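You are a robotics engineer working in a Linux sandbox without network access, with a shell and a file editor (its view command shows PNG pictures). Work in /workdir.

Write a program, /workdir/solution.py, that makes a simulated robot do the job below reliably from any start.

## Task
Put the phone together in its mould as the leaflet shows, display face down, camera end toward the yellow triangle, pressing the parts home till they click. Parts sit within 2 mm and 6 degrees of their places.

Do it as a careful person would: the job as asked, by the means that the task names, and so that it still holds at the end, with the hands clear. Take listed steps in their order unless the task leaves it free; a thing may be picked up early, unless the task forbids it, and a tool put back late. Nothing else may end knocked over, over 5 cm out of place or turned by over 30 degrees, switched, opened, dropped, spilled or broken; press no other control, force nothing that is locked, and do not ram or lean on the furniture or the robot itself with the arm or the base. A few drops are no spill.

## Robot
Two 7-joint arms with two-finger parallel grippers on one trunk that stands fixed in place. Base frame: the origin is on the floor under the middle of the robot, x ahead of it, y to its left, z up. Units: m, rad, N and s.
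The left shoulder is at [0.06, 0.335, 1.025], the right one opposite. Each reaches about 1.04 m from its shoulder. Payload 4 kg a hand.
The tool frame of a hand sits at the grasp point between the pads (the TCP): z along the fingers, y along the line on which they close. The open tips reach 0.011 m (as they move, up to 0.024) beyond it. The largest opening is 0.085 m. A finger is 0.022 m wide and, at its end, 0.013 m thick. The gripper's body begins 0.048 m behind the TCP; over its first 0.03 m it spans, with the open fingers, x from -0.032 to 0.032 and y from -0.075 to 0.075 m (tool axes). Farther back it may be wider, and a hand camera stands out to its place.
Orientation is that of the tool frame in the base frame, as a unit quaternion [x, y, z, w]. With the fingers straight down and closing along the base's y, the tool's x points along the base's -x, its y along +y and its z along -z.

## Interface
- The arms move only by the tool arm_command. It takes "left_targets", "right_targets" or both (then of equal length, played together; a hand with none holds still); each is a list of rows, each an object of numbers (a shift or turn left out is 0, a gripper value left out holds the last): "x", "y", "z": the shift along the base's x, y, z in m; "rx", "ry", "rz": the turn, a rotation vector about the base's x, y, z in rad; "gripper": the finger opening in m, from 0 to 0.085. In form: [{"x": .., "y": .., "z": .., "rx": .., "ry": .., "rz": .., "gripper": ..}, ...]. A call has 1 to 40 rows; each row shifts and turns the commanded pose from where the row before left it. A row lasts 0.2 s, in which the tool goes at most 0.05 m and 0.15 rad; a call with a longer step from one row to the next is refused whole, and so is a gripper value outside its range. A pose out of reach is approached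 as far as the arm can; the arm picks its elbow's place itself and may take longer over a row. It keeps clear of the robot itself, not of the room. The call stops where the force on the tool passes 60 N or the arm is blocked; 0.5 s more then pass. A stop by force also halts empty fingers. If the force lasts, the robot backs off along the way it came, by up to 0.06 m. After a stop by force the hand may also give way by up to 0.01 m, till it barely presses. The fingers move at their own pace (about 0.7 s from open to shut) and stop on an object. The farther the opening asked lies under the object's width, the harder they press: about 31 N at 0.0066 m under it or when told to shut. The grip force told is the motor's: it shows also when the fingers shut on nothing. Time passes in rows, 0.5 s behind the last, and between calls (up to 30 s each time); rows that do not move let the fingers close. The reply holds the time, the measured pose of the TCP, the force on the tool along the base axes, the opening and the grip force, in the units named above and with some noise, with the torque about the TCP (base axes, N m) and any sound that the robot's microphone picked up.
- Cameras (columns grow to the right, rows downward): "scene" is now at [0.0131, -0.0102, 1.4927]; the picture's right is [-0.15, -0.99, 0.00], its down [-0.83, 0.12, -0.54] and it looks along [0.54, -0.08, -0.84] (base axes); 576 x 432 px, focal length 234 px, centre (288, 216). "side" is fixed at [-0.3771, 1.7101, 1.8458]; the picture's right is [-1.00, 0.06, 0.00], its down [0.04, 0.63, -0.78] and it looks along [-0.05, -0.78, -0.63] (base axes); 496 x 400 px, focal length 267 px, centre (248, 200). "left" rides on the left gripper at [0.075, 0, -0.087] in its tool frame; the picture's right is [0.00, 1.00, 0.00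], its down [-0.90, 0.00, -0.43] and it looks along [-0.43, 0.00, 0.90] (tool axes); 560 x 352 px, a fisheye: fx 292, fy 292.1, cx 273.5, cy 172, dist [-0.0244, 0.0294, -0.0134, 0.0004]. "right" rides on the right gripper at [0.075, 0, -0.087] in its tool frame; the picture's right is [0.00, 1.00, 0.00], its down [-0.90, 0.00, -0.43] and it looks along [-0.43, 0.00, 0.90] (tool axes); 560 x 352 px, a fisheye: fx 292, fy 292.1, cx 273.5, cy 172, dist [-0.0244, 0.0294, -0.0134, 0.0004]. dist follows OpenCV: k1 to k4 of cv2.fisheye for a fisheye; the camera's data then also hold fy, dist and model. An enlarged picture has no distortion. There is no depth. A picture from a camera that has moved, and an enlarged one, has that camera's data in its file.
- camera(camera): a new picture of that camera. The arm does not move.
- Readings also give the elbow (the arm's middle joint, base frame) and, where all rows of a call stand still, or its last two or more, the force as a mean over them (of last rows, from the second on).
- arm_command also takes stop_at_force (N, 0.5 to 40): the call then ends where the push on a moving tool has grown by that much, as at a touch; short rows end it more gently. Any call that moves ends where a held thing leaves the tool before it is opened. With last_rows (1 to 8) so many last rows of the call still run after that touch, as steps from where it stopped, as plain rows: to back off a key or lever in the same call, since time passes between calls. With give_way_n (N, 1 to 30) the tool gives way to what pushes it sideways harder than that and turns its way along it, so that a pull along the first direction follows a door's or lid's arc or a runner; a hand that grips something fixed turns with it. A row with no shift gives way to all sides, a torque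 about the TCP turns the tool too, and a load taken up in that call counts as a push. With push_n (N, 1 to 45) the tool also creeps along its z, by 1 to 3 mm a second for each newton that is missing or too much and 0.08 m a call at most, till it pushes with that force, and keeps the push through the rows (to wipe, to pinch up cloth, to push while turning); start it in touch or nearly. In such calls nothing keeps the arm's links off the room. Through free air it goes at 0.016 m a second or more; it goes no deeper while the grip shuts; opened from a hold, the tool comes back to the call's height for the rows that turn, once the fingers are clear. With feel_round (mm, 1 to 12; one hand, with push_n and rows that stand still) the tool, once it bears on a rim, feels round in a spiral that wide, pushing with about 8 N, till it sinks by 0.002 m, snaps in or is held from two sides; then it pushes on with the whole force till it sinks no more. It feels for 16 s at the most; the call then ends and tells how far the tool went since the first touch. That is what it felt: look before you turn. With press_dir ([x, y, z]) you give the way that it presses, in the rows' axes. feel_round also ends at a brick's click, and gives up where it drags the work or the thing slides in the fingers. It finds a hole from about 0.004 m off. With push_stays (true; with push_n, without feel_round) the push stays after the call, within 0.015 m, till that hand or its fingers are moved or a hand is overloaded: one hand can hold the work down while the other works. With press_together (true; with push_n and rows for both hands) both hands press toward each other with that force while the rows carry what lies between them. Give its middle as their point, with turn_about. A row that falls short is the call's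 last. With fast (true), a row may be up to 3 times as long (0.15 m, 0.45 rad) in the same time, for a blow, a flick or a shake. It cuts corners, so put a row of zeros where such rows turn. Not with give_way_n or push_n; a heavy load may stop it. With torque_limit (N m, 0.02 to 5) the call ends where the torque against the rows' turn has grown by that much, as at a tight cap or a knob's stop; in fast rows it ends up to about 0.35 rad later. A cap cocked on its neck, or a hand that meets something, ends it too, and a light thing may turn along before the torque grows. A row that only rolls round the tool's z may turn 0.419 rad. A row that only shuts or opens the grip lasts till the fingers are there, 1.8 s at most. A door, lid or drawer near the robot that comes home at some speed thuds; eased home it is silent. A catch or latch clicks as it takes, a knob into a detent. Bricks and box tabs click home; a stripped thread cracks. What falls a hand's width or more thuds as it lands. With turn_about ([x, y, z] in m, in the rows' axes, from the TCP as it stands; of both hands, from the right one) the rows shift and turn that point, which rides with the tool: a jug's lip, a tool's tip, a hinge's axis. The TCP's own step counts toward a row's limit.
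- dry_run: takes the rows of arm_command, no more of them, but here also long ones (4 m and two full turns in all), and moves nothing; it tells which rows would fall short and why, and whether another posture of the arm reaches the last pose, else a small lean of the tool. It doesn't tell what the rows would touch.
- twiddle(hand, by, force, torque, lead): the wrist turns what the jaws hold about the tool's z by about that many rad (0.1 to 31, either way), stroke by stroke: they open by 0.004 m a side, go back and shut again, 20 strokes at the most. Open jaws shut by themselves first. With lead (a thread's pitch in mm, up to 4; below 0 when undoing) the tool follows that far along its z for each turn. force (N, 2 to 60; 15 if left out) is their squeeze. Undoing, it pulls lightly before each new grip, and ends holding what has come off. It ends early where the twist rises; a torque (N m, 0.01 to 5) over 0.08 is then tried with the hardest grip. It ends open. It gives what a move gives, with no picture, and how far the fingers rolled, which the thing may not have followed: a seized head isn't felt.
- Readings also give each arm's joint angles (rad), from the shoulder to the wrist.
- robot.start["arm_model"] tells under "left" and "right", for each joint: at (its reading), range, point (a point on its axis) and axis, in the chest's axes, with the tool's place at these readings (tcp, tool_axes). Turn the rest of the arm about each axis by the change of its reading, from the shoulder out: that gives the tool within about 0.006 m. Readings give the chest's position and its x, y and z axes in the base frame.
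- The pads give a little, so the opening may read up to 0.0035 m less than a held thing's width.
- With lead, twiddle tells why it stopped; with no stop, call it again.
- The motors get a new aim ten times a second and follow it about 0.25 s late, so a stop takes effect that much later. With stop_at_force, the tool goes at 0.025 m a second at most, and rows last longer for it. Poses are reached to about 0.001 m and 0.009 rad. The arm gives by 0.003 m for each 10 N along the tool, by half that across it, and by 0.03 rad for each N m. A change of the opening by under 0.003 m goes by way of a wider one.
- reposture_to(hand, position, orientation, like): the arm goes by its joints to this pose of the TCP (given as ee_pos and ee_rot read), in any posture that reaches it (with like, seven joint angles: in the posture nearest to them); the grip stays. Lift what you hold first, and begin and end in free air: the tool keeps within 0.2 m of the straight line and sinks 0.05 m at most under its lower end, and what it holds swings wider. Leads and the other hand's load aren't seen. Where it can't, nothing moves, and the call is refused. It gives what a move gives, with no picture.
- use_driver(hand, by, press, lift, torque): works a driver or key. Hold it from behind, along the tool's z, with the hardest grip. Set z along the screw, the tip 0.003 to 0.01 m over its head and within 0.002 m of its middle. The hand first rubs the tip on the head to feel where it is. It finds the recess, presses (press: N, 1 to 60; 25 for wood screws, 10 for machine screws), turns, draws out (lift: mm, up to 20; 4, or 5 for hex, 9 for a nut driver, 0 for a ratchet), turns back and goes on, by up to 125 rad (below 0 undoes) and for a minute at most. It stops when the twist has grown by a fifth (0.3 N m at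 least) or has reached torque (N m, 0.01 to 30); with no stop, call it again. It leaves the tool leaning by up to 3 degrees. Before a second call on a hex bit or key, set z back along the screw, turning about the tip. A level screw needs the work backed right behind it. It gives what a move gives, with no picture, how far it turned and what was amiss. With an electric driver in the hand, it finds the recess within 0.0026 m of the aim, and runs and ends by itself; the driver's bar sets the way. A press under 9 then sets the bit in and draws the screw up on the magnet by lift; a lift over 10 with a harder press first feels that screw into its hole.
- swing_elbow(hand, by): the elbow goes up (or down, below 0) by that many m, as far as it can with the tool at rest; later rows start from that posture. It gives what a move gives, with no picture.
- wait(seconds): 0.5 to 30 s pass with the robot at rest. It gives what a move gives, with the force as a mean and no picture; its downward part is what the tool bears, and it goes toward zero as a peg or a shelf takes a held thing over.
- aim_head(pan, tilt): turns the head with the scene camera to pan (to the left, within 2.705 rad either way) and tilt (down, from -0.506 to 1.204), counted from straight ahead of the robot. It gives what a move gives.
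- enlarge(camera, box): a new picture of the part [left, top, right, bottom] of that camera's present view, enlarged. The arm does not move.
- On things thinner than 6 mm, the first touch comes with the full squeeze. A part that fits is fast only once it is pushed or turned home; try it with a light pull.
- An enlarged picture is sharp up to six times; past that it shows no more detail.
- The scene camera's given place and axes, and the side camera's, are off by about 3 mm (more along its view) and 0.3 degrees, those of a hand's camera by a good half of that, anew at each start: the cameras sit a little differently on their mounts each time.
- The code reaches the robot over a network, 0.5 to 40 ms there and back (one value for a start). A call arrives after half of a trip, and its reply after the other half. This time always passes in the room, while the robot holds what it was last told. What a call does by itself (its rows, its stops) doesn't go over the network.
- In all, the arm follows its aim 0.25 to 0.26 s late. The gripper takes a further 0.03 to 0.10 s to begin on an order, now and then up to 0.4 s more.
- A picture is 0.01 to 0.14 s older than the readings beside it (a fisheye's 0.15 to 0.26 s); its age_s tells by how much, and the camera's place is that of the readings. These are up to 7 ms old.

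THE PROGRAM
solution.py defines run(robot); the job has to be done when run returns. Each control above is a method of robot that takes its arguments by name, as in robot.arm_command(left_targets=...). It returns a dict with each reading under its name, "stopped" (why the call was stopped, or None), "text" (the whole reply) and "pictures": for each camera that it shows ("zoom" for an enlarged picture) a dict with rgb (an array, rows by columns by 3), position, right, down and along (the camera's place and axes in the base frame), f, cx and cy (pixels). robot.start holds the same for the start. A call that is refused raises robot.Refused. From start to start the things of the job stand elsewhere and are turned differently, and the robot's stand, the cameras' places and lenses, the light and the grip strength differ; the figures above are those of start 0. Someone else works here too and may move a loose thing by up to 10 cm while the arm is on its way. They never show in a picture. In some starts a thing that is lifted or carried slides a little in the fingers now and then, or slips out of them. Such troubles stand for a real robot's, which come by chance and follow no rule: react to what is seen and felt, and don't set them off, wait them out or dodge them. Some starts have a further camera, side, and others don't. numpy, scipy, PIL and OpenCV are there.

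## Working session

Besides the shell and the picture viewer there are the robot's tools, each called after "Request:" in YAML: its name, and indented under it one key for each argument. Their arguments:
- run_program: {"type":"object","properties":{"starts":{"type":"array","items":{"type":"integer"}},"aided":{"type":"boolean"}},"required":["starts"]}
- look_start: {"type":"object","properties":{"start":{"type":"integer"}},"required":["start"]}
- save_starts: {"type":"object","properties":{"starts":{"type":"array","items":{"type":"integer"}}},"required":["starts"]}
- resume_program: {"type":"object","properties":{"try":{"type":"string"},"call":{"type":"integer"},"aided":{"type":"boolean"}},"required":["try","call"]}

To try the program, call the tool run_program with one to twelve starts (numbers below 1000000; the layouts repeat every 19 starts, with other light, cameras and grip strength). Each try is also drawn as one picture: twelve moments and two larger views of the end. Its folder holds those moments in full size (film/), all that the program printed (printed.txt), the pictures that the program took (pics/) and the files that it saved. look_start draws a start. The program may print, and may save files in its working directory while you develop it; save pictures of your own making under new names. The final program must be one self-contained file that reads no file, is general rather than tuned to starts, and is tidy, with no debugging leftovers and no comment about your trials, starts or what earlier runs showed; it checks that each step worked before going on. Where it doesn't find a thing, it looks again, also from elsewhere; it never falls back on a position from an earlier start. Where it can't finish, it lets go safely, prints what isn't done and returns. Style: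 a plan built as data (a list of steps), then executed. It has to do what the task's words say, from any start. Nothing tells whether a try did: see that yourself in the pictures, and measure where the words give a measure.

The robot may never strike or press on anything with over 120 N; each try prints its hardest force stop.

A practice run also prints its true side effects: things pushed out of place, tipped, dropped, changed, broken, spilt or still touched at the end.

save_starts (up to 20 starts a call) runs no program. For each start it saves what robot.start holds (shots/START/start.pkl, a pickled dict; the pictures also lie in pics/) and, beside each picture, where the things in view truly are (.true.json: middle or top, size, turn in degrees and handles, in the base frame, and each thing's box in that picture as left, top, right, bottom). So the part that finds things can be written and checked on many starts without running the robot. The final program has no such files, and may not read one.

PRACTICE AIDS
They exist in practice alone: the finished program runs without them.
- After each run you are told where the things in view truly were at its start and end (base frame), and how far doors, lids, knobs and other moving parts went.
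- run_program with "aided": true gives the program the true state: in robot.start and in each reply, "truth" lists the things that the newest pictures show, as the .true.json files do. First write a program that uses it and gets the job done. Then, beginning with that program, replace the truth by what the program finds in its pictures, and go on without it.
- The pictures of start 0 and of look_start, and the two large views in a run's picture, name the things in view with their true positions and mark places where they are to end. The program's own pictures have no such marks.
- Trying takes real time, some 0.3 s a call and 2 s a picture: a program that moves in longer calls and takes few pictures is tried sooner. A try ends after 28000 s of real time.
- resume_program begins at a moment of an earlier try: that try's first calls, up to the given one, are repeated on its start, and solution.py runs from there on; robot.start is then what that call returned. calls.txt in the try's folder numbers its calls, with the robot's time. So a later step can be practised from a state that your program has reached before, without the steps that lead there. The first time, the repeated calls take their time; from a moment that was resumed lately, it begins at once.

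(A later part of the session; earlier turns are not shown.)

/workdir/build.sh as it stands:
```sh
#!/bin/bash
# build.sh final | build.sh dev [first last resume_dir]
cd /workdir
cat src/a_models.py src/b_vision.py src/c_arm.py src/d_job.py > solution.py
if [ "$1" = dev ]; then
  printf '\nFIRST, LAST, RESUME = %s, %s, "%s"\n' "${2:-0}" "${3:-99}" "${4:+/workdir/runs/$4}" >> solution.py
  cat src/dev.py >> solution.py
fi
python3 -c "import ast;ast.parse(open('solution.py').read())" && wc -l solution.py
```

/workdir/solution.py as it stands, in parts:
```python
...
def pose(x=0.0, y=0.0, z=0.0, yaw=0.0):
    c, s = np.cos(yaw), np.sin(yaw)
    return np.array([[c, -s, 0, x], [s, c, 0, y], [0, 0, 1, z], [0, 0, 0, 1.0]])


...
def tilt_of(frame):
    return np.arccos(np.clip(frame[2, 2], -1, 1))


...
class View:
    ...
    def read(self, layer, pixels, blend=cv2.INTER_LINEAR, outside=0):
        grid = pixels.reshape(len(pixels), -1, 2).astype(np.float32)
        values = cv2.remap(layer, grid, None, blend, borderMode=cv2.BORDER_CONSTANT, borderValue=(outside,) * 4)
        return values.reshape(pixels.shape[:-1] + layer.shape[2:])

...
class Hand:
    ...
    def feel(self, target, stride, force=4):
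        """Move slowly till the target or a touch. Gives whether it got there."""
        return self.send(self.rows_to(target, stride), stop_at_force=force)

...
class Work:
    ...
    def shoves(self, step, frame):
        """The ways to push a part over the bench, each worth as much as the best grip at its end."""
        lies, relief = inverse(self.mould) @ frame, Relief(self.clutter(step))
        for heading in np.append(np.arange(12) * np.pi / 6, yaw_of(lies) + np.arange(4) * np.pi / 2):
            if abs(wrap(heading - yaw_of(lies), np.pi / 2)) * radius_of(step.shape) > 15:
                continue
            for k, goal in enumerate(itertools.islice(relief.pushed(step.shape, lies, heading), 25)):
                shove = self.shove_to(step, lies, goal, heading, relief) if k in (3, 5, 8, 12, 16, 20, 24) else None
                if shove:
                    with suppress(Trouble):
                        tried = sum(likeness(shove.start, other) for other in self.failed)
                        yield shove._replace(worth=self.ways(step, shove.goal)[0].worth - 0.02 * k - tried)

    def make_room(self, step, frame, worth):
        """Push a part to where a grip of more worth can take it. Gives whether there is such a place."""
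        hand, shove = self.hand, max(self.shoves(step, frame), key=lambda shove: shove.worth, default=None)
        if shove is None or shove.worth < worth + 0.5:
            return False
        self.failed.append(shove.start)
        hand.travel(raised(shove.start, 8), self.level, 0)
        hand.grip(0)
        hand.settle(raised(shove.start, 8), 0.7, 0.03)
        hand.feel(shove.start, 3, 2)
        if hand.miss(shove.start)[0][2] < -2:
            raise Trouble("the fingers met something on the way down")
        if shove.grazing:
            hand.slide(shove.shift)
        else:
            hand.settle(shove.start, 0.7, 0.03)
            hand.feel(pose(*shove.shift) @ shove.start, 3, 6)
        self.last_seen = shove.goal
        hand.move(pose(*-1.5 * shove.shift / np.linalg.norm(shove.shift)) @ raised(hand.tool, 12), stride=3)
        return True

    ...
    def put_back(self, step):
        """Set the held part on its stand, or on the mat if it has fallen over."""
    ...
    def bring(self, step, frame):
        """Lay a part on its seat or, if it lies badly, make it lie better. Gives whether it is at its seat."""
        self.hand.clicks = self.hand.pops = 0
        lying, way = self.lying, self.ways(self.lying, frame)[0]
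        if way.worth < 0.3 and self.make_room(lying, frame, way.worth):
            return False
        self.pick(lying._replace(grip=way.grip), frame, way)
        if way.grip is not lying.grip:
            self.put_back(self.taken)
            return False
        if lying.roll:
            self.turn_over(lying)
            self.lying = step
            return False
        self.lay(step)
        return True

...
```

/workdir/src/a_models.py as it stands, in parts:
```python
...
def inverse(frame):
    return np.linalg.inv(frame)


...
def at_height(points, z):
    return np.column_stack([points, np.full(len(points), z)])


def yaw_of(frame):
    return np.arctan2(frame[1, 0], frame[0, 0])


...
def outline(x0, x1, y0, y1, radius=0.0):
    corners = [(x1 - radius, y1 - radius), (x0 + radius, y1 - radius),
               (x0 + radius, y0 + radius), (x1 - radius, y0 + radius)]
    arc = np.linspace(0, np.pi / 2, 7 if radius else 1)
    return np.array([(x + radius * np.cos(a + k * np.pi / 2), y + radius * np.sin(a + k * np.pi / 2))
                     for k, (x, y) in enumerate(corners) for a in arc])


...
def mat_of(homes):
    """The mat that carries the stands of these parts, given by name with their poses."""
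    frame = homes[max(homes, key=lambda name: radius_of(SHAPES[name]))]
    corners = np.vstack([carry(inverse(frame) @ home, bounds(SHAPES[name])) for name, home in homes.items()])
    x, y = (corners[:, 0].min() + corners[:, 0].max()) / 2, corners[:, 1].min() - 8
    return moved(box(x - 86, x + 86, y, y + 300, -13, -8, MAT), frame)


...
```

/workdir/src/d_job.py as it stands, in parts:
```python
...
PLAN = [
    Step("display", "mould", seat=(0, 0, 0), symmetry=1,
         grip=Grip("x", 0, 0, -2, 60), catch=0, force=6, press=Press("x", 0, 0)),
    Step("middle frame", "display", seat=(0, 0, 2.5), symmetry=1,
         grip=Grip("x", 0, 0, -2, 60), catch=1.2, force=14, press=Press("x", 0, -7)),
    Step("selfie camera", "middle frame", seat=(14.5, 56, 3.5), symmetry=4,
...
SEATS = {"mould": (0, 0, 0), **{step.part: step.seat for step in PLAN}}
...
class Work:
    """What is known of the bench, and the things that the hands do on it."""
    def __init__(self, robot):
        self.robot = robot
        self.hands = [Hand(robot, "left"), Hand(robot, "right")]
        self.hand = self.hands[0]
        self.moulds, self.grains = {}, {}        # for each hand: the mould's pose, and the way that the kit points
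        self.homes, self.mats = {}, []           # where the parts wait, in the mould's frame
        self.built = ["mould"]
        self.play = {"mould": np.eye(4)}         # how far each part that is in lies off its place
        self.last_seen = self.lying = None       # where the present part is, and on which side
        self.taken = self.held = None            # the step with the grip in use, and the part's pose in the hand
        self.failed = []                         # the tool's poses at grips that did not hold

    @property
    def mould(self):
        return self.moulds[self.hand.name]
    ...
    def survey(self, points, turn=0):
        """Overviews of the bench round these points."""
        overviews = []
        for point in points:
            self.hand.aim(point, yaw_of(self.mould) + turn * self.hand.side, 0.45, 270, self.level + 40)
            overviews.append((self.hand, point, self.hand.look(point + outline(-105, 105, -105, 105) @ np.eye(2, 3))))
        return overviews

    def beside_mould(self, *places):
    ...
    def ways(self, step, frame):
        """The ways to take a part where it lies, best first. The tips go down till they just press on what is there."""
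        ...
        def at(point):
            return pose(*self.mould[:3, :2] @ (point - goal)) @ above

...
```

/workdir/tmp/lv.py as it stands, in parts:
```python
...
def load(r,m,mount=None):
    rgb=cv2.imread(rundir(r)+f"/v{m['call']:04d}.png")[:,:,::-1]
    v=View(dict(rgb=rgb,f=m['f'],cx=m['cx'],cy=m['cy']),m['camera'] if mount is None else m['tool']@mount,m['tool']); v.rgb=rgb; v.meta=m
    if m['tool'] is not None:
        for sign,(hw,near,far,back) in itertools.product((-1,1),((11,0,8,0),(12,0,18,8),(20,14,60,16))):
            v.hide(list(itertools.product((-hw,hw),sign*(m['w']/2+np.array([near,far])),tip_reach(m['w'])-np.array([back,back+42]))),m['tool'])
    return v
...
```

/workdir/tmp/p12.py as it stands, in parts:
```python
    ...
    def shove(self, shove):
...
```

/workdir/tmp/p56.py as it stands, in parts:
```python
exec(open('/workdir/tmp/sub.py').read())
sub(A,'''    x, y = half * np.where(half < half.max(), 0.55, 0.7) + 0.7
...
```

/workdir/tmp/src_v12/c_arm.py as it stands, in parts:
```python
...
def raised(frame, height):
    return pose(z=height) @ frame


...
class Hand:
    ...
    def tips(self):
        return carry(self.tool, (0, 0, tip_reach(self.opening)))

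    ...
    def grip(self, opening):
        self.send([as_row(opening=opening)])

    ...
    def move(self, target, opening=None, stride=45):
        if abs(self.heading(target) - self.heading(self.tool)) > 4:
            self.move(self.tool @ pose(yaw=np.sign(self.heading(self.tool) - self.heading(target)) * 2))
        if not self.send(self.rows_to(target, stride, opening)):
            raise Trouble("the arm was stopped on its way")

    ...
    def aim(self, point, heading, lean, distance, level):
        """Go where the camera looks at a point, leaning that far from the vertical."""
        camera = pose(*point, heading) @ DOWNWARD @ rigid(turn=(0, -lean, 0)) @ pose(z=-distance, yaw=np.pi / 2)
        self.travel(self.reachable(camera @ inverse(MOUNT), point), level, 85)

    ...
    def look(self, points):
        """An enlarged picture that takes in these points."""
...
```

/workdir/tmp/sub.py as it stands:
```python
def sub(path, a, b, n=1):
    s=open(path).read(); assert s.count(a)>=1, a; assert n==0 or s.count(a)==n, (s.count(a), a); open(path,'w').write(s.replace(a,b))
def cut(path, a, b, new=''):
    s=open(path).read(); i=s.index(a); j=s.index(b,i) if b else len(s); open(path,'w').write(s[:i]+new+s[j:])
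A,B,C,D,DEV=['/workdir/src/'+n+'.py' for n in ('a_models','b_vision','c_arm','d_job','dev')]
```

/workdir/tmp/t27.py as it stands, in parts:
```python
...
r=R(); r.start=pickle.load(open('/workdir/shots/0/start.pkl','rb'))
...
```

View /workdir/runs/054_start2/film.png

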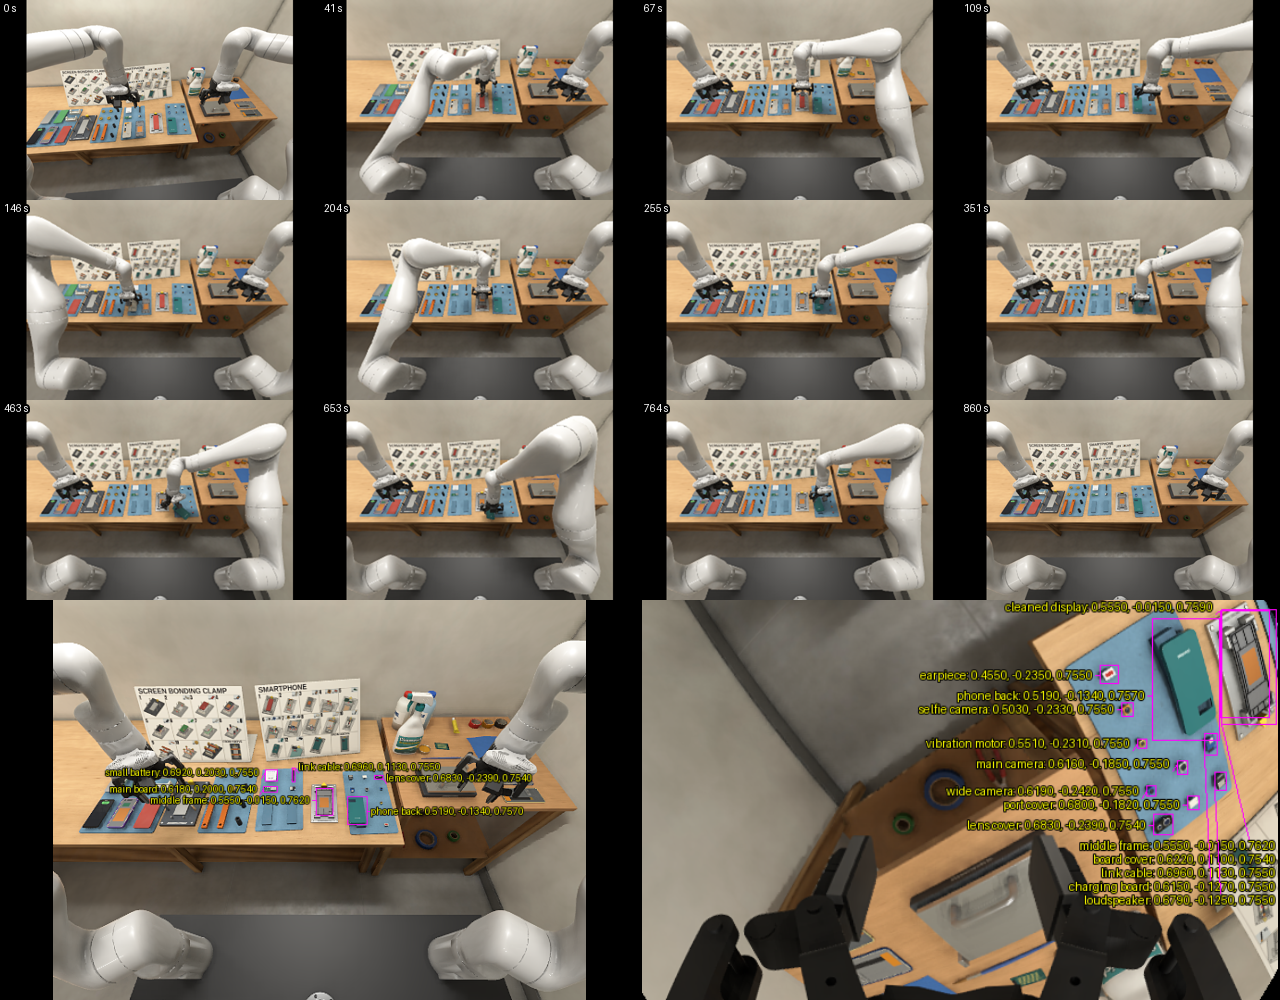

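```bash
cd /workdir && cat > tmp/p57.py <<'EOF'
exec(open('/workdir/tmp/sub.py').read())
sub(D,'hand.feel(pose(*shove.shift) @ shove.start, 3, 6)','hand.feel(pose(*shove.shift) @ shove.start, 3, 2.5)')
sub(D,'[0].worth - 0.02 * k - tried)','[0].worth - 0.04 * k - tried)')
sub(D,'''        if way.grip is not lying.grip:
            self.put_back(self.taken)''','''        if way.grip is not lying.grip or tilt_of(frame) > 0.25:
            self.put_back(self.taken)''')
EOF
python3 tmp/p57.py; ./build.sh final && python3 tmp/lint.py; awk 'length>120' solution.py; grep -n -i -E "start [0-9]|trial|run 0|debug|TODO" solution.py; grep -n "print(" solution.py; cp -r src tmp/src_v13; cp solution.py tmp/final_v13.py; python3 -c "
for s in (38,39,40,42,43,44,45,46,47,48,49,50,51,52,53,54,55,56): print(s, s%19, end=' | ')"
```

```text
1679 solution.py
unused top []
View unused methods []
Trouble unused methods []
Hand unused methods []
Step unused methods []
Relief unused methods []
Work unused methods []
unread attrs set()
1117:                print("mould:", trouble)
1289:                print(f"{step.part}: {trouble}")
1659:                print(f"{step.part}: {trouble}")
1675:        print(f"Stopped: {trouble}.")
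1679:    print("Not put in: " + ", ".join(missing) if missing else "The phone is put together.")
38 0 | 39 1 | 40 2 | 42 4 | 43 5 | 44 6 | 45 7 | 46 8 | 47 9 | 48 10 | 49 11 | 50 12 | 51 13 | 52 14 | 53 15 | 54 16 | 55 17 | 56 18 | 
```

Request:
run_program:
  starts: [38,39,40,42,43,44]

```text
start 38: the program ran to its end; ended at 1318 s after 1160 calls; force stops 0; side effects: none; picture: runs/055_start38/film.png
truly, at the start (base frame, m): cleaned display middle [0.438, 0.174, 0.754], turned -89.0 degrees; earpiece middle [0.421, -0.223, 0.755], turned -89.0 degrees; selfie camera middle [0.469, -0.222, 0.755], turned -89.0 degrees; vibration motor middle [0.517, -0.221, 0.755], turned -89.0 degrees; middle frame middle [0.439, 0.084, 0.755], turned -89.0 degrees; main board middle [0.548, 0.175, 0.754], turned -89.0 degrees; board cover middle [0.549, 0.085, 0.754], turned -89.0 degrees; small battery middle [0.622, 0.176, 0.755], turned -89.0 degrees; link cable middle [0.623, 0.086, 0.755], turned -89.0 degrees; phone back middle [0.463, -0.132, 0.756], turned -89.0 degrees; charging board middle [0.583, -0.116, 0.755], turned -89.0 degrees; main camera middle [0.584, -0.174, 0.755], turned -89.0 degrees; wide camera middle [0.585, -0.232, 0.755], turned -89.0 degrees; loudspeaker middle [0.647, -0.115, 0.755], turned -89.0 degrees; port cover middle [0.648, -0.173, 0.755], turned -89.0 degrees; lens cover middle [0.649, -0.231, 0.754], turned -89.0 degrees
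truly, at the end (base frame, m): cleaned display middle [0.505, -0.015, 0.759], turned -90.0 degrees; earpiece middle [0.561, -0.015, 0.764], turned -90.0 degrees; selfie camera middle [0.561, -0.029, 0.764], turned -90.0 degrees; vibration motor middle [0.461, -0.038, 0.764], turned -88.0 degrees; middle frame middle [0.505, -0.015, 0.762], turned -90.0 degrees; main board middle [0.542, -0.015, 0.763], turned -90.0 degrees; board cover middle [0.545, -0.03, 0.765], turned -90.0 degrees; small battery middle [0.497, -0.015, 0.764], turned -90.0 degrees; link cable middle [0.497, -0.025, 0.765], turned -90.0 degrees; phone back middle [0.505, -0.015, 0.765], turned -90.0 degrees; charging board middle [0.455, -0.023, 0.764], turned -90.0 degrees; main camera middle [0.544, 0.003, 0.765], turned -92.0 degrees; wide camera middle [0.544, -0.01, 0.765], turned -90.0 degrees; loudspeaker middle [0.455, -0.003, 0.764], turned -90.0 degrees; port cover middle [0.45, -0.023, 0.765], turned -90.0 degrees; lens cover middle [0.544, -0.003, 0.77], turned -90.0 degrees
The phone is put together.

start 39: the program ran to its end; ended at 873 s after 760 calls; force stops 0; side effects: none; picture: runs/055_start39/film.png
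truly, at the start (base frame, m): cleaned display middle [0.519, 0.181, 0.754], turned -93.0 degrees; earpiece middle [0.47, -0.229, 0.755], turned -84.0 degrees; selfie camera middle [0.518, -0.224, 0.755], turned -84.0 degrees; middle frame middle [0.514, 0.092, 0.755], turned -93.0 degrees; main board middle [0.629, 0.175, 0.754], turned -93.0 degrees; board cover middle [0.623, 0.085, 0.754], turned -93.0 degrees; small battery middle [0.703, 0.171, 0.755], turned -93.0 degrees; link cable middle [0.697, 0.081, 0.755], turned -93.0 degrees; phone back middle [0.505, -0.135, 0.756], turned -84.0 degrees; charging board middle [0.622, -0.109, 0.755], turned -84.0 degrees; main camera middle [0.629, -0.167, 0.755], turned -84.0 degrees; port cover middle [0.692, -0.16, 0.755], turned -84.0 degrees; lens cover middle [0.698, -0.218, 0.754], turned -84.0 degrees; large parts board middle [0.594, 0.132, 0.748], turned -93.0 degrees; spacer sleeve middle [0.465, 0.29, 0.762], turned -90.0 degrees; spacer sleeve middle [0.541, 0.29, 0.762], turned -90.0 degrees
truly, at the end (base frame, m): cleaned display middle [0.555, -0.015, 0.759], turned -90.0 degrees; earpiece middle [0.611, -0.015, 0.764], turned -90.0 degrees; selfie camera middle [0.611, -0.03, 0.764], turned -92.0 degrees; vibration motor middle [0.51, -0.037, 0.764], turned -88.0 degrees; middle frame middle [0.555, -0.015, 0.762], turned -90.0 degrees; main board middle [0.592, -0.015, 0.763], turned -91.0 degrees; board cover middle [0.595, -0.03, 0.766], turned -91.0 degrees; small battery middle [0.626, 0.132, 0.747], turned -93.0 degrees; link cable middle [0.697, 0.081, 0.755], turned -93.0 degrees; phone back middle [0.505, -0.135, 0.756], turned -84.0 degrees; charging board middle [0.505, -0.022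, 0.764], turned -90.0 degrees; main camera middle [0.594, 0.003, 0.765], turned -91.0 degrees; wide camera middle [0.594, -0.01, 0.765], turned -91.0 degrees; loudspeaker middle [0.505, -0.003, 0.764], turned -89.0 degrees; port cover middle [0.501, -0.022, 0.765], turned -89.0 degrees; lens cover middle [0.698, -0.218, 0.754], turned -84.0 degrees
truly, parts that move: press lid turns from 0 (shut) to 105 (open) degrees: -0 at the start, -0 to -0 on the way, -0 at the end
battery: it slipped out of the fingers
battery: it is not between the fingers
Stopped: it slipped out of the fingers.
Not put in: battery, link cable, back, lens cover

start 40: the program ran to its end; ended at 1183 s after 1055 calls; force stops 0; side effects: none; picture: runs/055_start40/film.png
truly, at the start (base frame, m): cleaned display middle [0.508, 0.195, 0.754], turned -87.0 degrees; earpiece middle [0.473, -0.221, 0.755], turned -93.0 degrees; selfie camera middle [0.521, -0.223, 0.755], turned -93.0 degrees; middle frame middle [0.512, 0.105, 0.755], turned -87.0 degrees; main board middle [0.618, 0.2, 0.754], turned -87.0 degrees; board cover middle [0.622, 0.11, 0.754], turned -87.0 degrees; small battery middle [0.692, 0.203, 0.755], turned -87.0 degrees; link cable middle [0.696, 0.113, 0.755], turned -87.0 degrees; phone back middle [0.521, -0.133, 0.756], turned -93.0 degrees; charging board middle [0.641, -0.125, 0.755], turned -93.0 degrees; main camera middle [0.639, -0.183, 0.755], turned -93.0 degrees; loudspeaker middle [0.705, -0.128, 0.755], turned -93.0 degrees; port cover middle [0.702, -0.186, 0.755], turned -93.0 degrees; lens cover middle [0.7, -0.244, 0.754], turned -93.0 degrees; large parts board middle [0.588, 0.153, 0.748], turned -87.0 degrees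; spacer sleeve middle [0.465, 0.29, 0.762], turned -90.0 degrees
truly, at the end (base frame, m): cleaned display middle [0.555, -0.015, 0.759], turned -90.0 degrees; earpiece middle [0.611, -0.015, 0.764], turned -90.0 degrees; selfie camera middle [0.611, -0.029, 0.764], turned -90.0 degrees; middle frame middle [0.555, -0.015, 0.762], turned -90.0 degrees; main board middle [0.592, -0.015, 0.763], turned -90.0 degrees; board cover middle [0.595, -0.03, 0.766], turned -90.0 degrees; small battery middle [0.548, -0.015, 0.764], turned -90.0 degrees; link cable middle [0.548, -0.025, 0.765], turned -90.0 degrees; phone back middle [0.555, -0.015, 0.765], turned -90.0 degrees; charging board middle [0.505, -0.022, 0.764], turned -90.0 degrees; main camera middle [0.594, 0.004, 0.765], turned -90.0 degrees; port cover middle [0.501, -0.022, 0.765], turned -90.0 degrees; lens cover middle [0.594, -0.003, 0.77], turned -91.0 degrees; clamp bar middle [0.501, 0.408, 0.758], turned -90.0 degrees; clamp bar middle [0.501, 0.352, 0.758], turned -90.0 degrees; spacer sleeve middle [0.465, 0.29, 0.762], turned -90.0 degrees
truly, parts that move: press lid turns from 0 (shut) to 105 (open) degrees: -0 at the start, -0 to -0 on the way, -0 at the end
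display: it slipped out of the fingers
The phone is put together.

start 42: the program ran to its end; ended at 1003 s after 897 calls; force stops 0; side effects: none; picture: runs/055_start42/film.png
truly, at the start (base frame, m): cleaned display middle [0.445, 0.078, 0.754], turned -94.0 degrees; earpiece middle [0.437, -0.322, 0.755], turned -82.0 degrees; selfie camera middle [0.484, -0.315, 0.755], turned -82.0 degrees; middle frame middle [0.439, -0.011, 0.755], turned -94.0 degrees; main board middle [0.555, 0.071, 0.754], turned -94.0 degrees; board cover middle [0.549, -0.018, 0.754], turned -94.0 degrees; small battery middle [0.629, 0.067, 0.755], turned -94.0 degrees; link cable middle [0.623, -0.023, 0.755], turned -94.0 degrees; phone back middle [0.467, -0.226, 0.756], turned -82.0 degrees; charging board middle [0.584, -0.196, 0.755], turned -82.0 degrees; main camera middle [0.593, -0.254, 0.755], turned -82.0 degrees; loudspeaker middle [0.648, -0.187, 0.755], turned -82.0 degrees; port cover middle [0.656, -0.245, 0.755], turned -82.0 degrees; lens cover middle [0.664, -0.302, 0.754], turned -82.0 degrees; spacer sleeve middle [0.415, 0.19, 0.762], turned -90.0 degrees; large parts board middle [0.52, 0.029, 0.748], turned -94.0 degrees
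truly, at the end (base frame, m): cleaned display middle [0.505, -0.115, 0.759], turned -90.0 degrees; earpiece middle [0.561, -0.115, 0.764], turned -90.0 degrees; selfie camera middle [0.561, -0.129, 0.764], turned -91.0 degrees; middle frame middle [0.505, -0.115, 0.762], turned -90.0 degrees; main board middle [0.542, -0.115, 0.763], turned -90.0 degrees; board cover middle [0.545, -0.13, 0.766], turned -89.0 degrees; small battery middle [0.498, -0.115, 0.764], turned -90.0 degrees; link cable middle [0.498, -0.125, 0.765], turned -90.0 degrees; phone back middle [0.505, -0.115, 0.765], turned -90.0 degrees; charging board middle [0.455, -0.122, 0.764], turned -91.0 degrees; main camera middle [0.544, -0.096, 0.765], turned -89.0 degrees; port cover middle [0.451, -0.122, 0.765], turned -90.0 degrees; lens cover middle [0.544, -0.103, 0.77], turned -91.0 degrees; clamp bar middle [0.451, 0.308, 0.758], turned -90.0 degrees; clamp bar middle [0.451, 0.252, 0.758], turned -90.0 degrees; thumb nut middle [0.569, 0.308, 0.752], turned -90.0 degrees
truly, parts that move: press lid turns from 0 (shut) to 105 (open) degrees: -0 at the start, -0 to -0 on the way, -0 at the end
The phone is put together.

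start 43: the program ran to its end; ended at 1155 s after 1010 calls; force stops 0; side effects: none; picture: runs/055_start43/film.png
truly, at the start (base frame, m): cleaned display middle [0.495, 0.145, 0.754], turned -95.0 degrees; earpiece middle [0.437, -0.269, 0.755], turned -93.0 degrees; selfie camera middle [0.485, -0.271, 0.755], turned -93.0 degrees; vibration motor middle [0.533, -0.274, 0.755], turned -93.0 degrees; middle frame middle [0.486, 0.056, 0.755], turned -95.0 degrees; main board middle [0.604, 0.135, 0.754], turned -95.0 degrees; board cover middle [0.596, 0.045, 0.754], turned -95.0 degrees; small battery middle [0.678, 0.128, 0.755], turned -95.0 degrees; link cable middle [0.67, 0.038, 0.755], turned -95.0 degrees; phone back middle [0.485, -0.181, 0.756], turned -93.0 degrees; charging board middle [0.606, -0.174, 0.755], turned -93.0 degrees; main camera middle [0.603, -0.232, 0.755], turned -93.0 degrees; wide camera middle [0.6, -0.29, 0.755], turned -93.0 degrees; loudspeaker middle [0.67, -0.177, 0.755], turned -93.0 degrees; port cover middle [0.667, -0.235, 0.755], turned -93.0 degrees; lens cover middle [0.664, -0.293, 0.754], turned -93.0 degrees
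truly, at the end (base frame, m): cleaned display middle [0.555, -0.065, 0.759], turned -90.0 degrees; earpiece middle [0.611, -0.065, 0.764], turned -90.0 degrees; selfie camera middle [0.611, -0.079, 0.764], turned -90.0 degrees; middle frame middle [0.555, -0.065, 0.762], turned -90.0 degrees; main board middle [0.591, -0.065, 0.763], turned -90.0 degrees; board cover middle [0.595, -0.08, 0.765], turned -90.0 degrees; small battery middle [0.547, -0.065, 0.764], turned -90.0 degrees; link cable middle [0.547, -0.075, 0.765], turned -90.0 degrees; phone back middle [0.555, -0.065, 0.765], turned -90.0 degrees; charging board middle [0.505, -0.072, 0.764], turned -90.0 degrees; main camera middle [0.593, -0.046, 0.765], turned -90.0 degrees; loudspeaker middle [0.505, -0.053, 0.764], turned -89.0 degrees; port cover middle [0.5, -0.072, 0.765], turned -90.0 degrees; lens cover middle [0.594, -0.053, 0.77], turned -90.0 degrees; clamp bar middle [0.501, 0.358, 0.758], turned -90.0 degrees; clamp bar middle [0.501, 0.302, 0.758], turned -90.0 degrees
The phone is put together.

start 44: the program ran to its end; ended at 1544 s after 1361 calls; force stops 0; side effects: none; picture: runs/055_start44/film.png
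truly, at the start (base frame, m): cleaned display middle [0.433, 0.298, 0.754], turned -90.0 degrees; earpiece middle [0.415, -0.118, 0.755], turned -92.0 degrees; selfie camera middle [0.463, -0.119, 0.755], turned -92.0 degrees; vibration motor middle [0.511, -0.12, 0.755], turned -92.0 degrees; middle frame middle [0.433, 0.208, 0.755], turned -90.0 degrees; main board middle [0.543, 0.298, 0.754], turned -90.0 degrees; board cover middle [0.543, 0.208, 0.754], turned -90.0 degrees; small battery middle [0.617, 0.298, 0.755], turned -90.0 degrees; link cable middle [0.617, 0.208, 0.755], turned -90.0 degrees; phone back middle [0.461, -0.029, 0.756], turned -92.0 degrees; charging board middle [0.581, -0.019, 0.755], turned -92.0 degrees; main camera middle [0.58, -0.077, 0.755], turned -92.0 degrees; wide camera middle [0.578, -0.135, 0.755], turned -92.0 degrees; loudspeaker middle [0.645, -0.021, 0.755], turned -92.0 degrees; port cover middle [0.644, -0.079, 0.755], turned -92.0 degrees; lens cover middle [0.642, -0.137, 0.754], turned -92.0 degrees
truly, at the end (base frame, m): cleaned display middle [0.505, 0.085, 0.759], turned -90.0 degrees; earpiece middle [0.561, 0.085, 0.764], turned -90.0 degrees; selfie camera middle [0.561, 0.071, 0.764], turned -90.0 degrees; vibration motor middle [0.461, 0.063, 0.764], turned -92.0 degrees; middle frame middle [0.505, 0.085, 0.762], turned -90.0 degrees; main board middle [0.542, 0.085, 0.763], turned -90.0 degrees; board cover middle [0.546, 0.07, 0.766], turned -90.0 degrees; small battery middle [0.498, 0.085, 0.764], turned -90.0 degrees; link cable middle [0.498, 0.075, 0.765], turned -90.0 degrees; phone back middle [0.505, 0.085, 0.765], turned -90.0 degrees; charging board middle [0.455, 0.078, 0.764],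 turned -91.0 degrees; main camera middle [0.544, 0.104, 0.765], turned -90.0 degrees; wide camera middle [0.544, 0.09, 0.765], turned -90.0 degrees; loudspeaker middle [0.455, 0.097, 0.764], turned -90.0 degrees; port cover middle [0.451, 0.078, 0.765], turned -91.0 degrees; lens cover middle [0.544, 0.098, 0.77], turned -90.0 degrees
port cover: the fingers did not close on it
The phone is put together.
```

```bash
cd /workdir; ls runs/055_start39 | head; tail -62 runs/055_start39/calls.txt | cut -c1-260; ls runs/055_start39/pics | tail -16
```

```text
calls.txt
film
film.png
pics
printed.txt
solution.py
699 796.6 s arm_command
700 797.7 s arm_command
701 798.9 s arm_command
702 800.0 s arm_command
703 801.1 s arm_command
704 802.3 s arm_command
705 803.4 s arm_command
706 804.7 s arm_command
707 807.7 s arm_command
708 808.7 s wait
709 808.7 s enlarge
710 811.2 s arm_command
711 813.8 s arm_command
712 816.8 s arm_command
713 817.9 s wait
714 817.9 s enlarge
715 819.3 s arm_command
716 820.3 s arm_command
717 821.3 s wait
718 821.3 s enlarge
719 822.5 s arm_command
720 824.2 s arm_command
721 826.2 s arm_command
722 827.1 s arm_command
723 828.0 s arm_command
724 829.4 s arm_command
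725 830.4 s wait
726 830.5 s enlarge
727 832.5 s arm_command
728 833.2 s arm_command
729 834.2 s wait
730 835.2 s wait
731 836.0 s arm_command
732 837.3 s arm_command
733 838.7 s arm_command
734 839.7 s wait
735 839.8 s enlarge
736 842.3 s arm_command
737 843.3 s wait
738 843.3 s enlarge
739 845.1 s arm_command
740 845.9 s arm_command
741 846.9 s wait
742 846.9 s enlarge
743 850.6 s arm_command
744 853.0 s arm_command
745 854.1 s arm_command
746 855.0 s arm_command
747 856.1 s arm_command
748 857.1 s arm_command
749 858.0 s arm_command
750 859.1 s arm_command
751 860.5 s arm_command
752 861.4 s arm_command
753 863.5 s arm_command
754 864.5 s wait
755 864.5 s enlarge
756 865.6 s wait
757 866.7 s wait
758 867.4 s arm_command
759 869.5 s arm_command
760 872.6 s arm_command
761_zoom.json
761_zoom.png
766_zoom.json
766_zoom.png
770_zoom.json
770_zoom.png
778_zoom.json
778_zoom.png
788_zoom.json
788_zoom.png
791_zoom.json
791_zoom.png
795_zoom.json
795_zoom.png
808_zoom.json
808_zoom.png
```

View /workdir/runs/055_start39/film.png

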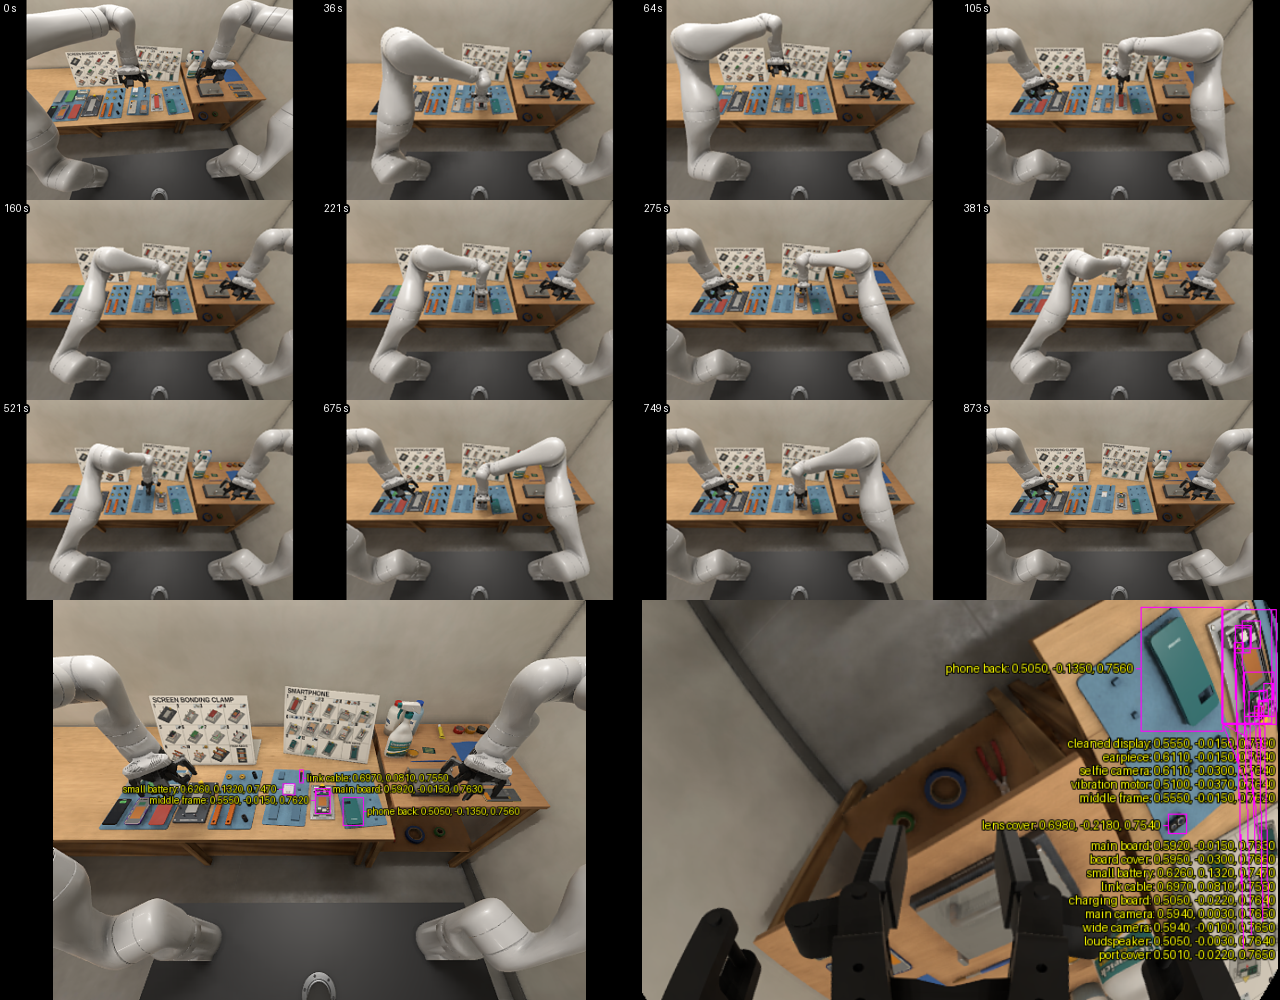

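```bash
cd /workdir && rm -f tmp/m.png && python3 - <<'EOF'
import cv2,numpy as np
ims=[cv2.resize(cv2.imread(f'/workdir/runs/055_start39/pics/{n}_zoom.png'),(420,420))[::-1,::-1].copy() for n in (778,788,791,795,808)]
ims.append(ims[0]*0)
cv2.imwrite('/workdir/tmp/m.png',np.vstack([np.hstack(ims[:3]),np.hstack(ims[3:])]))
EOF
cat runs/055_start39/pics/808_zoom.json; cat runs/055_start39/pics/795_zoom.json
```

```text
{"position": [0.5718, 0.1326, 0.8912], "right": [0.003, 1.0, 0.007], "down": [0.8909, -0.0059, 0.4542], "along": [0.4543, 0.0049, -0.8909], "f": 661.8, "cx": 281.2, "cy": 355.5, "age_s": 0.229}{"position": [0.5428, 0.1312, 0.8893], "right": [-0.0073, 1.0, 0.0015], "down": [0.9032, 0.006, 0.429], "along": [0.429, 0.0045, -0.9033], "f": 961.2, "cx": 281.5, "cy": 250.4, "age_s": 0.219}
```

View /workdir/tmp/m.png

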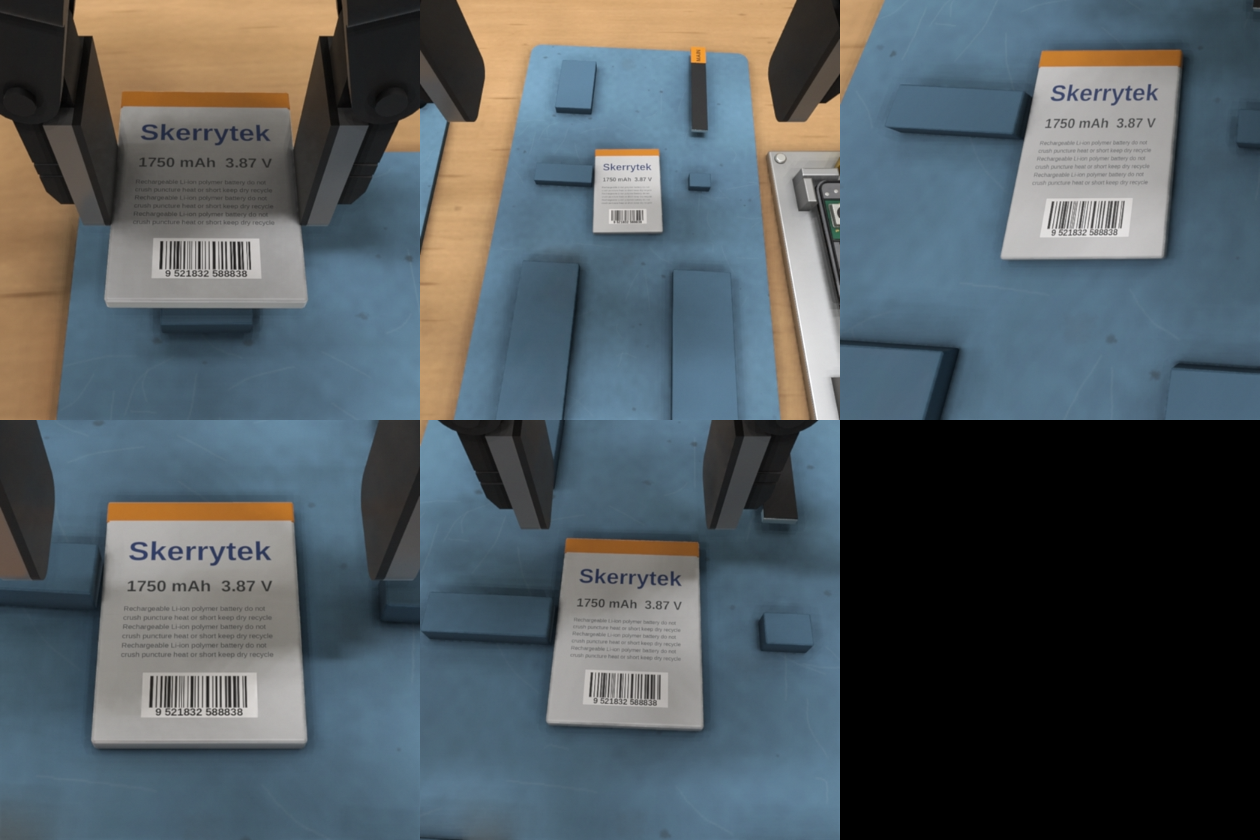

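```bash
cd /workdir && ls runs/*_start1/state1*.pkl runs/*_start20/state1*.pkl 2>/dev/null | head; cat > tmp/t31.py <<'EOF'
import sys
sys.argv=['x','0']
exec(open('/workdir/tmp/t27.py').read())
L=pickle.load(open('/workdir/tmp/layouts.pkl','rb'))
AL={'display':'cleaned display','battery':'small battery','back':'phone back'}
def world(s,k,M=None):
    M0,T=L[s]; M=M0 if M is None else M
    r.start=pickle.load(open(f'/workdir/shots/{s}/start.pkl','rb')); w=Work(r); w.moulds=dict(left=M,right=M)
    for st in PLAN:
        t=T.get(AL.get(st.part,st.part))
        if t: w.homes[st.part]=inverse(M)@pose(t['centre'][0]*1000,t['centre'][1]*1000,753,np.radians(t['yaw']))
    for hand in w.hands: w.mats+=mat_of({n:h for n,h in w.homes.items() if h[0,3]*hand.side<0})
    w.play.update({n:np.eye(4) for n in SEATS}); w.built=['mould']+[p.part for p in PLAN[:k]]; w.hand=w.hands[int(w.homes[PLAN[k].part][0,3]>0)]; return w
if __name__=='__main__':
  w=world(1,12,pose(555,-15,758,-np.pi/2)); st=PLAN[12]
  for W in w.ways(st,pose(620,132,745,np.radians(-91)))[:400]:
    if W.grip.lean==0: print(f'{W.worth:.2f} b{W.bite:.2f}',W.grip.along,np.array(W.grip[1:]),f'tilt {np.pi-tilt_of(W.tool):.2f}')
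EOF
python3 tmp/t31.py | head -50
```

```text
runs/034_start1/state1.pkl
runs/034_start1/state10.pkl
runs/034_start1/state11.pkl
runs/034_start1/state12.pkl
runs/034_start1/state13.pkl
runs/034_start1/state14.pkl
3.00 b4.40 y [ 0.  0. -2. 60.  0.  5.] tilt 0.00
2.96 b4.40 y [-3.  0. -2. 60.  0.  5.] tilt 0.00
2.95 b4.40 y [ 3.  0. -2. 60.  0.  5.] tilt 0.00
2.91 b4.40 y [-6.  0. -2. 60.  0.  5.] tilt 0.00
2.91 b4.40 y [ 6.  0. -2. 60.  0.  5.] tilt 0.00
2.87 b4.40 y [-9.  0. -2. 60.  0.  5.] tilt 0.00
2.86 b4.40 y [ 9.  0. -2. 60.  0.  5.] tilt 0.00
2.82 b4.40 y [-12.   0.  -2.  60.   0.   5.] tilt 0.00
2.82 b4.40 y [12.  0. -2. 60.  0.  5.] tilt 0.00
2.81 b4.40 x [  0.   -12.73  -2.    44.     0.     5.  ] tilt 0.00
2.77 b4.40 y [-15.   0.  -2.  60.   0.   5.] tilt 0.00
2.77 b4.40 y [15.  0. -2. 60.  0.  5.] tilt 0.00
2.76 b4.40 x [  0.   -15.91  -2.    44.     0.     5.  ] tilt 0.00
2.73 b4.40 y [-18.   0.  -2.  60.   0.   5.] tilt 0.00
2.73 b4.40 y [18.  0. -2. 60.  0.  5.] tilt 0.00
2.71 b4.40 x [  0.   -19.09  -2.    44.     0.     5.  ] tilt 0.00
2.69 b4.40 y [-21.   0.  -2.  60.   0.   5.] tilt 0.00
2.68 b4.40 y [21.  0. -2. 60.  0.  5.] tilt 0.00
2.67 b4.40 x [  0.   -22.27  -2.    44.     0.     5.  ] tilt 0.00
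2.64 b4.40 y [-24.   0.  -2.  60.   0.   5.] tilt 0.00
2.64 b4.40 y [24.  0. -2. 60.  0.  5.] tilt 0.00
2.62 b4.40 x [  0.   -25.45  -2.    44.     0.     5.  ] tilt 0.00
2.60 b4.40 y [-27.   0.  -2.  60.   0.   5.] tilt 0.00
2.59 b4.40 y [27.  0. -2. 60.  0.  5.] tilt 0.00
2.57 b4.40 x [  0.   -28.64  -2.    44.     0.     5.  ] tilt 0.00
2.57 b4.50 x [ 0.   28.64 -2.   44.    0.    5.  ] tilt 0.00
2.52 b4.40 x [  0.   -31.82  -2.    44.     0.     5.  ] tilt 0.00
2.52 b4.50 x [ 0.   31.82 -2.   44.    0.    5.  ] tilt 0.00
2.47 b4.40 x [  0. -35.  -2.  44.   0.   5.] tilt 0.00
2.47 b4.50 x [ 0. 35. -2. 44.  0.  5.] tilt 0.00
-1.80 b0.00 x [ 0.   0.   0.8 44.   0.   5. ] tilt 0.00
-3.00 b0.00 x [ 0.  0. -2. 44.  0.  5.] tilt 0.00
-3.05 b0.00 x [ 0.   -3.18 -2.   44.    0.    5.  ] tilt 0.00
-3.05 b0.00 x [ 0.    3.18 -2.   44.    0.    5.  ] tilt 0.00
-3.10 b0.00 x [ 0.   -6.36 -2.   44.    0.    5.  ] tilt 0.00
-3.10 b0.00 x [ 0.    6.36 -2.   44.    0.    5.  ] tilt 0.00
-3.14 b0.00 x [ 0.   -9.55 -2.   44.    0.    5.  ] tilt 0.00
-3.14 b0.00 x [ 0.    9.55 -2.   44.    0.    5.  ] tilt 0.00
-3.19 b0.00 x [ 0.   12.73 -2.   44.    0.    5.  ] tilt 0.00
-3.24 b0.00 x [ 0.   15.91 -2.   44.    0.    5.  ] tilt 0.00
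-3.29 b0.00 x [ 0.   19.09 -2.   44.    0.    5.  ] tilt 0.00
-3.33 b0.00 x [ 0.   22.27 -2.   44.    0.    5.  ] tilt 0.00
-3.38 b0.00 x [ 0.   25.45 -2.   44.    0.    5.  ] tilt 0.00
```

```bash
cd /workdir && cat > tmp/p58.py <<'EOF'
exec(open('/workdir/tmp/sub.py').read())
sub(D,'''        self.held = None
        hand.move(raised(hand.tool, max(self.level - hand.tips[2], 5)), stride=8)
''','''        self.held = None
        for opening in (None, hand.opening + 5):        # a slip may be told late, which stops one of these lifts
            with suppress(Trouble):
                hand.move(raised(hand.tool, max(self.level - hand.tips[2], 5)), opening, 8)
''')
sub(D,'''        """Overviews of the bench round these points."""
        overviews = []
        for point in points:
            self.hand.aim(point, yaw_of(self.mould) + turn * self.hand.side, 0.45, 270, self.level + 40)
            overviews.append((self.hand, point, self.hand.look(point + outline(-105, 105, -105, 105) @ np.eye(2, 3))))
        return overviews
''','''        """Overviews of the bench round those of these points that the hand can look at."""
        hand, overviews = self.hand, []
        for point in points:
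            with suppress(Trouble):
                hand.aim(point, yaw_of(self.mould) + turn * hand.side, 0.45, 270, self.level + 40)
                overviews.append((hand, point, hand.look(point + at_height(outline(-105, 105, -105, 105), 0))))
        return overviews
''')
EOF
python3 tmp/p58.py; ./build.sh dev
```

```text
1828 solution.py
```

Request:
run_program:
  starts: [39,44]

```text
start 39: the program ran to its end; ended at 1074 s after 939 calls; force stops 0; side effects: none; picture: runs/056_start39/film.png
truly, at the start (base frame, m): cleaned display middle [0.519, 0.181, 0.754], turned -93.0 degrees; earpiece middle [0.47, -0.229, 0.755], turned -84.0 degrees; selfie camera middle [0.518, -0.224, 0.755], turned -84.0 degrees; middle frame middle [0.514, 0.092, 0.755], turned -93.0 degrees; main board middle [0.629, 0.175, 0.754], turned -93.0 degrees; board cover middle [0.623, 0.085, 0.754], turned -93.0 degrees; small battery middle [0.703, 0.171, 0.755], turned -93.0 degrees; link cable middle [0.697, 0.081, 0.755], turned -93.0 degrees; phone back middle [0.505, -0.135, 0.756], turned -84.0 degrees; charging board middle [0.622, -0.109, 0.755], turned -84.0 degrees; main camera middle [0.629, -0.167, 0.755], turned -84.0 degrees; port cover middle [0.692, -0.16, 0.755], turned -84.0 degrees; lens cover middle [0.698, -0.218, 0.754], turned -84.0 degrees; large parts board middle [0.594, 0.132, 0.748], turned -93.0 degrees; spacer sleeve middle [0.465, 0.29, 0.762], turned -90.0 degrees; spacer sleeve middle [0.541, 0.29, 0.762], turned -90.0 degrees
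truly, at the end (base frame, m): cleaned display middle [0.555, -0.015, 0.759], turned -90.0 degrees; earpiece middle [0.611, -0.015, 0.764], turned -90.0 degrees; selfie camera middle [0.611, -0.029, 0.764], turned -90.0 degrees; middle frame middle [0.555, -0.015, 0.762], turned -90.0 degrees; main board middle [0.592, -0.015, 0.763], turned -90.0 degrees; board cover middle [0.595, -0.03, 0.766], turned -90.0 degrees; small battery middle [0.548, -0.015, 0.764], turned -90.0 degrees; link cable middle [0.548, -0.025, 0.765], turned -89.0 degrees; phone back middle [0.555, -0.015, 0.765], turned -90.0 degrees; charging board middle [0.505, -0.022, 0.764], turned -90.0 degrees; main camera middle [0.594, 0.003, 0.765], turned -90.0 degrees; lens cover middle [0.594, -0.003, 0.77], turned -90.0 degrees; clamp bar middle [0.501, 0.408, 0.758], turned -90.0 degrees; clamp bar middle [0.501, 0.352, 0.758], turned -90.0 degrees; spacer sleeve middle [0.465, 0.29, 0.762], turned -90.0 degrees; spacer sleeve middle [0.541, 0.29, 0.762], turned -90.0 degrees
truly, parts that move: press lid turns from 0 (shut) to 105 (open) degrees: -0 at the start, -0 to -0 on the way, -0 at the end; glass cleaner trigger turns from 0 (shut) to 20 (open) degrees: -0 at the start, -0 to -0 on the way, -0 at the end
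The phone is put together.
== done lens cover calls 56 real 82s

start 44: the program ran to its end; ended at 1340 s after 1172 calls; force stops 0; side effects: none; picture: runs/056_start44/film.png
truly, at the start (base frame, m): cleaned display middle [0.433, 0.298, 0.754], turned -90.0 degrees; earpiece middle [0.415, -0.118, 0.755], turned -92.0 degrees; selfie camera middle [0.463, -0.119, 0.755], turned -92.0 degrees; vibration motor middle [0.511, -0.12, 0.755], turned -92.0 degrees; middle frame middle [0.433, 0.208, 0.755], turned -90.0 degrees; main board middle [0.543, 0.298, 0.754], turned -90.0 degrees; board cover middle [0.543, 0.208, 0.754], turned -90.0 degrees; small battery middle [0.617, 0.298, 0.755], turned -90.0 degrees; link cable middle [0.617, 0.208, 0.755], turned -90.0 degrees; phone back middle [0.461, -0.029, 0.756], turned -92.0 degrees; charging board middle [0.581, -0.019, 0.755], turned -92.0 degrees; main camera middle [0.58, -0.077, 0.755], turned -92.0 degrees; wide camera middle [0.578, -0.135, 0.755], turned -92.0 degrees; loudspeaker middle [0.645, -0.021, 0.755], turned -92.0 degrees; port cover middle [0.644, -0.079, 0.755], turned -92.0 degrees; lens cover middle [0.642, -0.137, 0.754], turned -92.0 degrees
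truly, at the end (base frame, m): cleaned display middle [0.505, 0.085, 0.759], turned -90.0 degrees; earpiece middle [0.561, 0.085, 0.764], turned -90.0 degrees; selfie camera middle [0.561, 0.071, 0.764], turned -90.0 degrees; vibration motor middle [0.46, 0.063, 0.764], turned -104.0 degrees; middle frame middle [0.505, 0.085, 0.762], turned -90.0 degrees; main board middle [0.542, 0.085, 0.763], turned -90.0 degrees; board cover middle [0.545, 0.07, 0.766], turned -90.0 degrees; small battery middle [0.498, 0.085, 0.764], turned -90.0 degrees; link cable middle [0.497, 0.075, 0.765], turned -90.0 degrees; phone back middle [0.505, 0.085, 0.765], turned -90.0 degrees; charging board middle [0.455, 0.077, 0.764], turned -91.0 degrees; main camera middle [0.544, 0.103, 0.765], turned -90.0 degrees; wide camera middle [0.544, 0.09, 0.765], turned -89.0 degrees; loudspeaker middle [0.455, 0.097, 0.764], turned -90.0 degrees; port cover middle [0.451, 0.077, 0.765], turned -90.0 degrees; lens cover middle [0.544, 0.097, 0.77], turned -88.0 degrees
charging board: the fingers did not close on it
The phone is put together.
== done lens cover calls 59 real 93s
```

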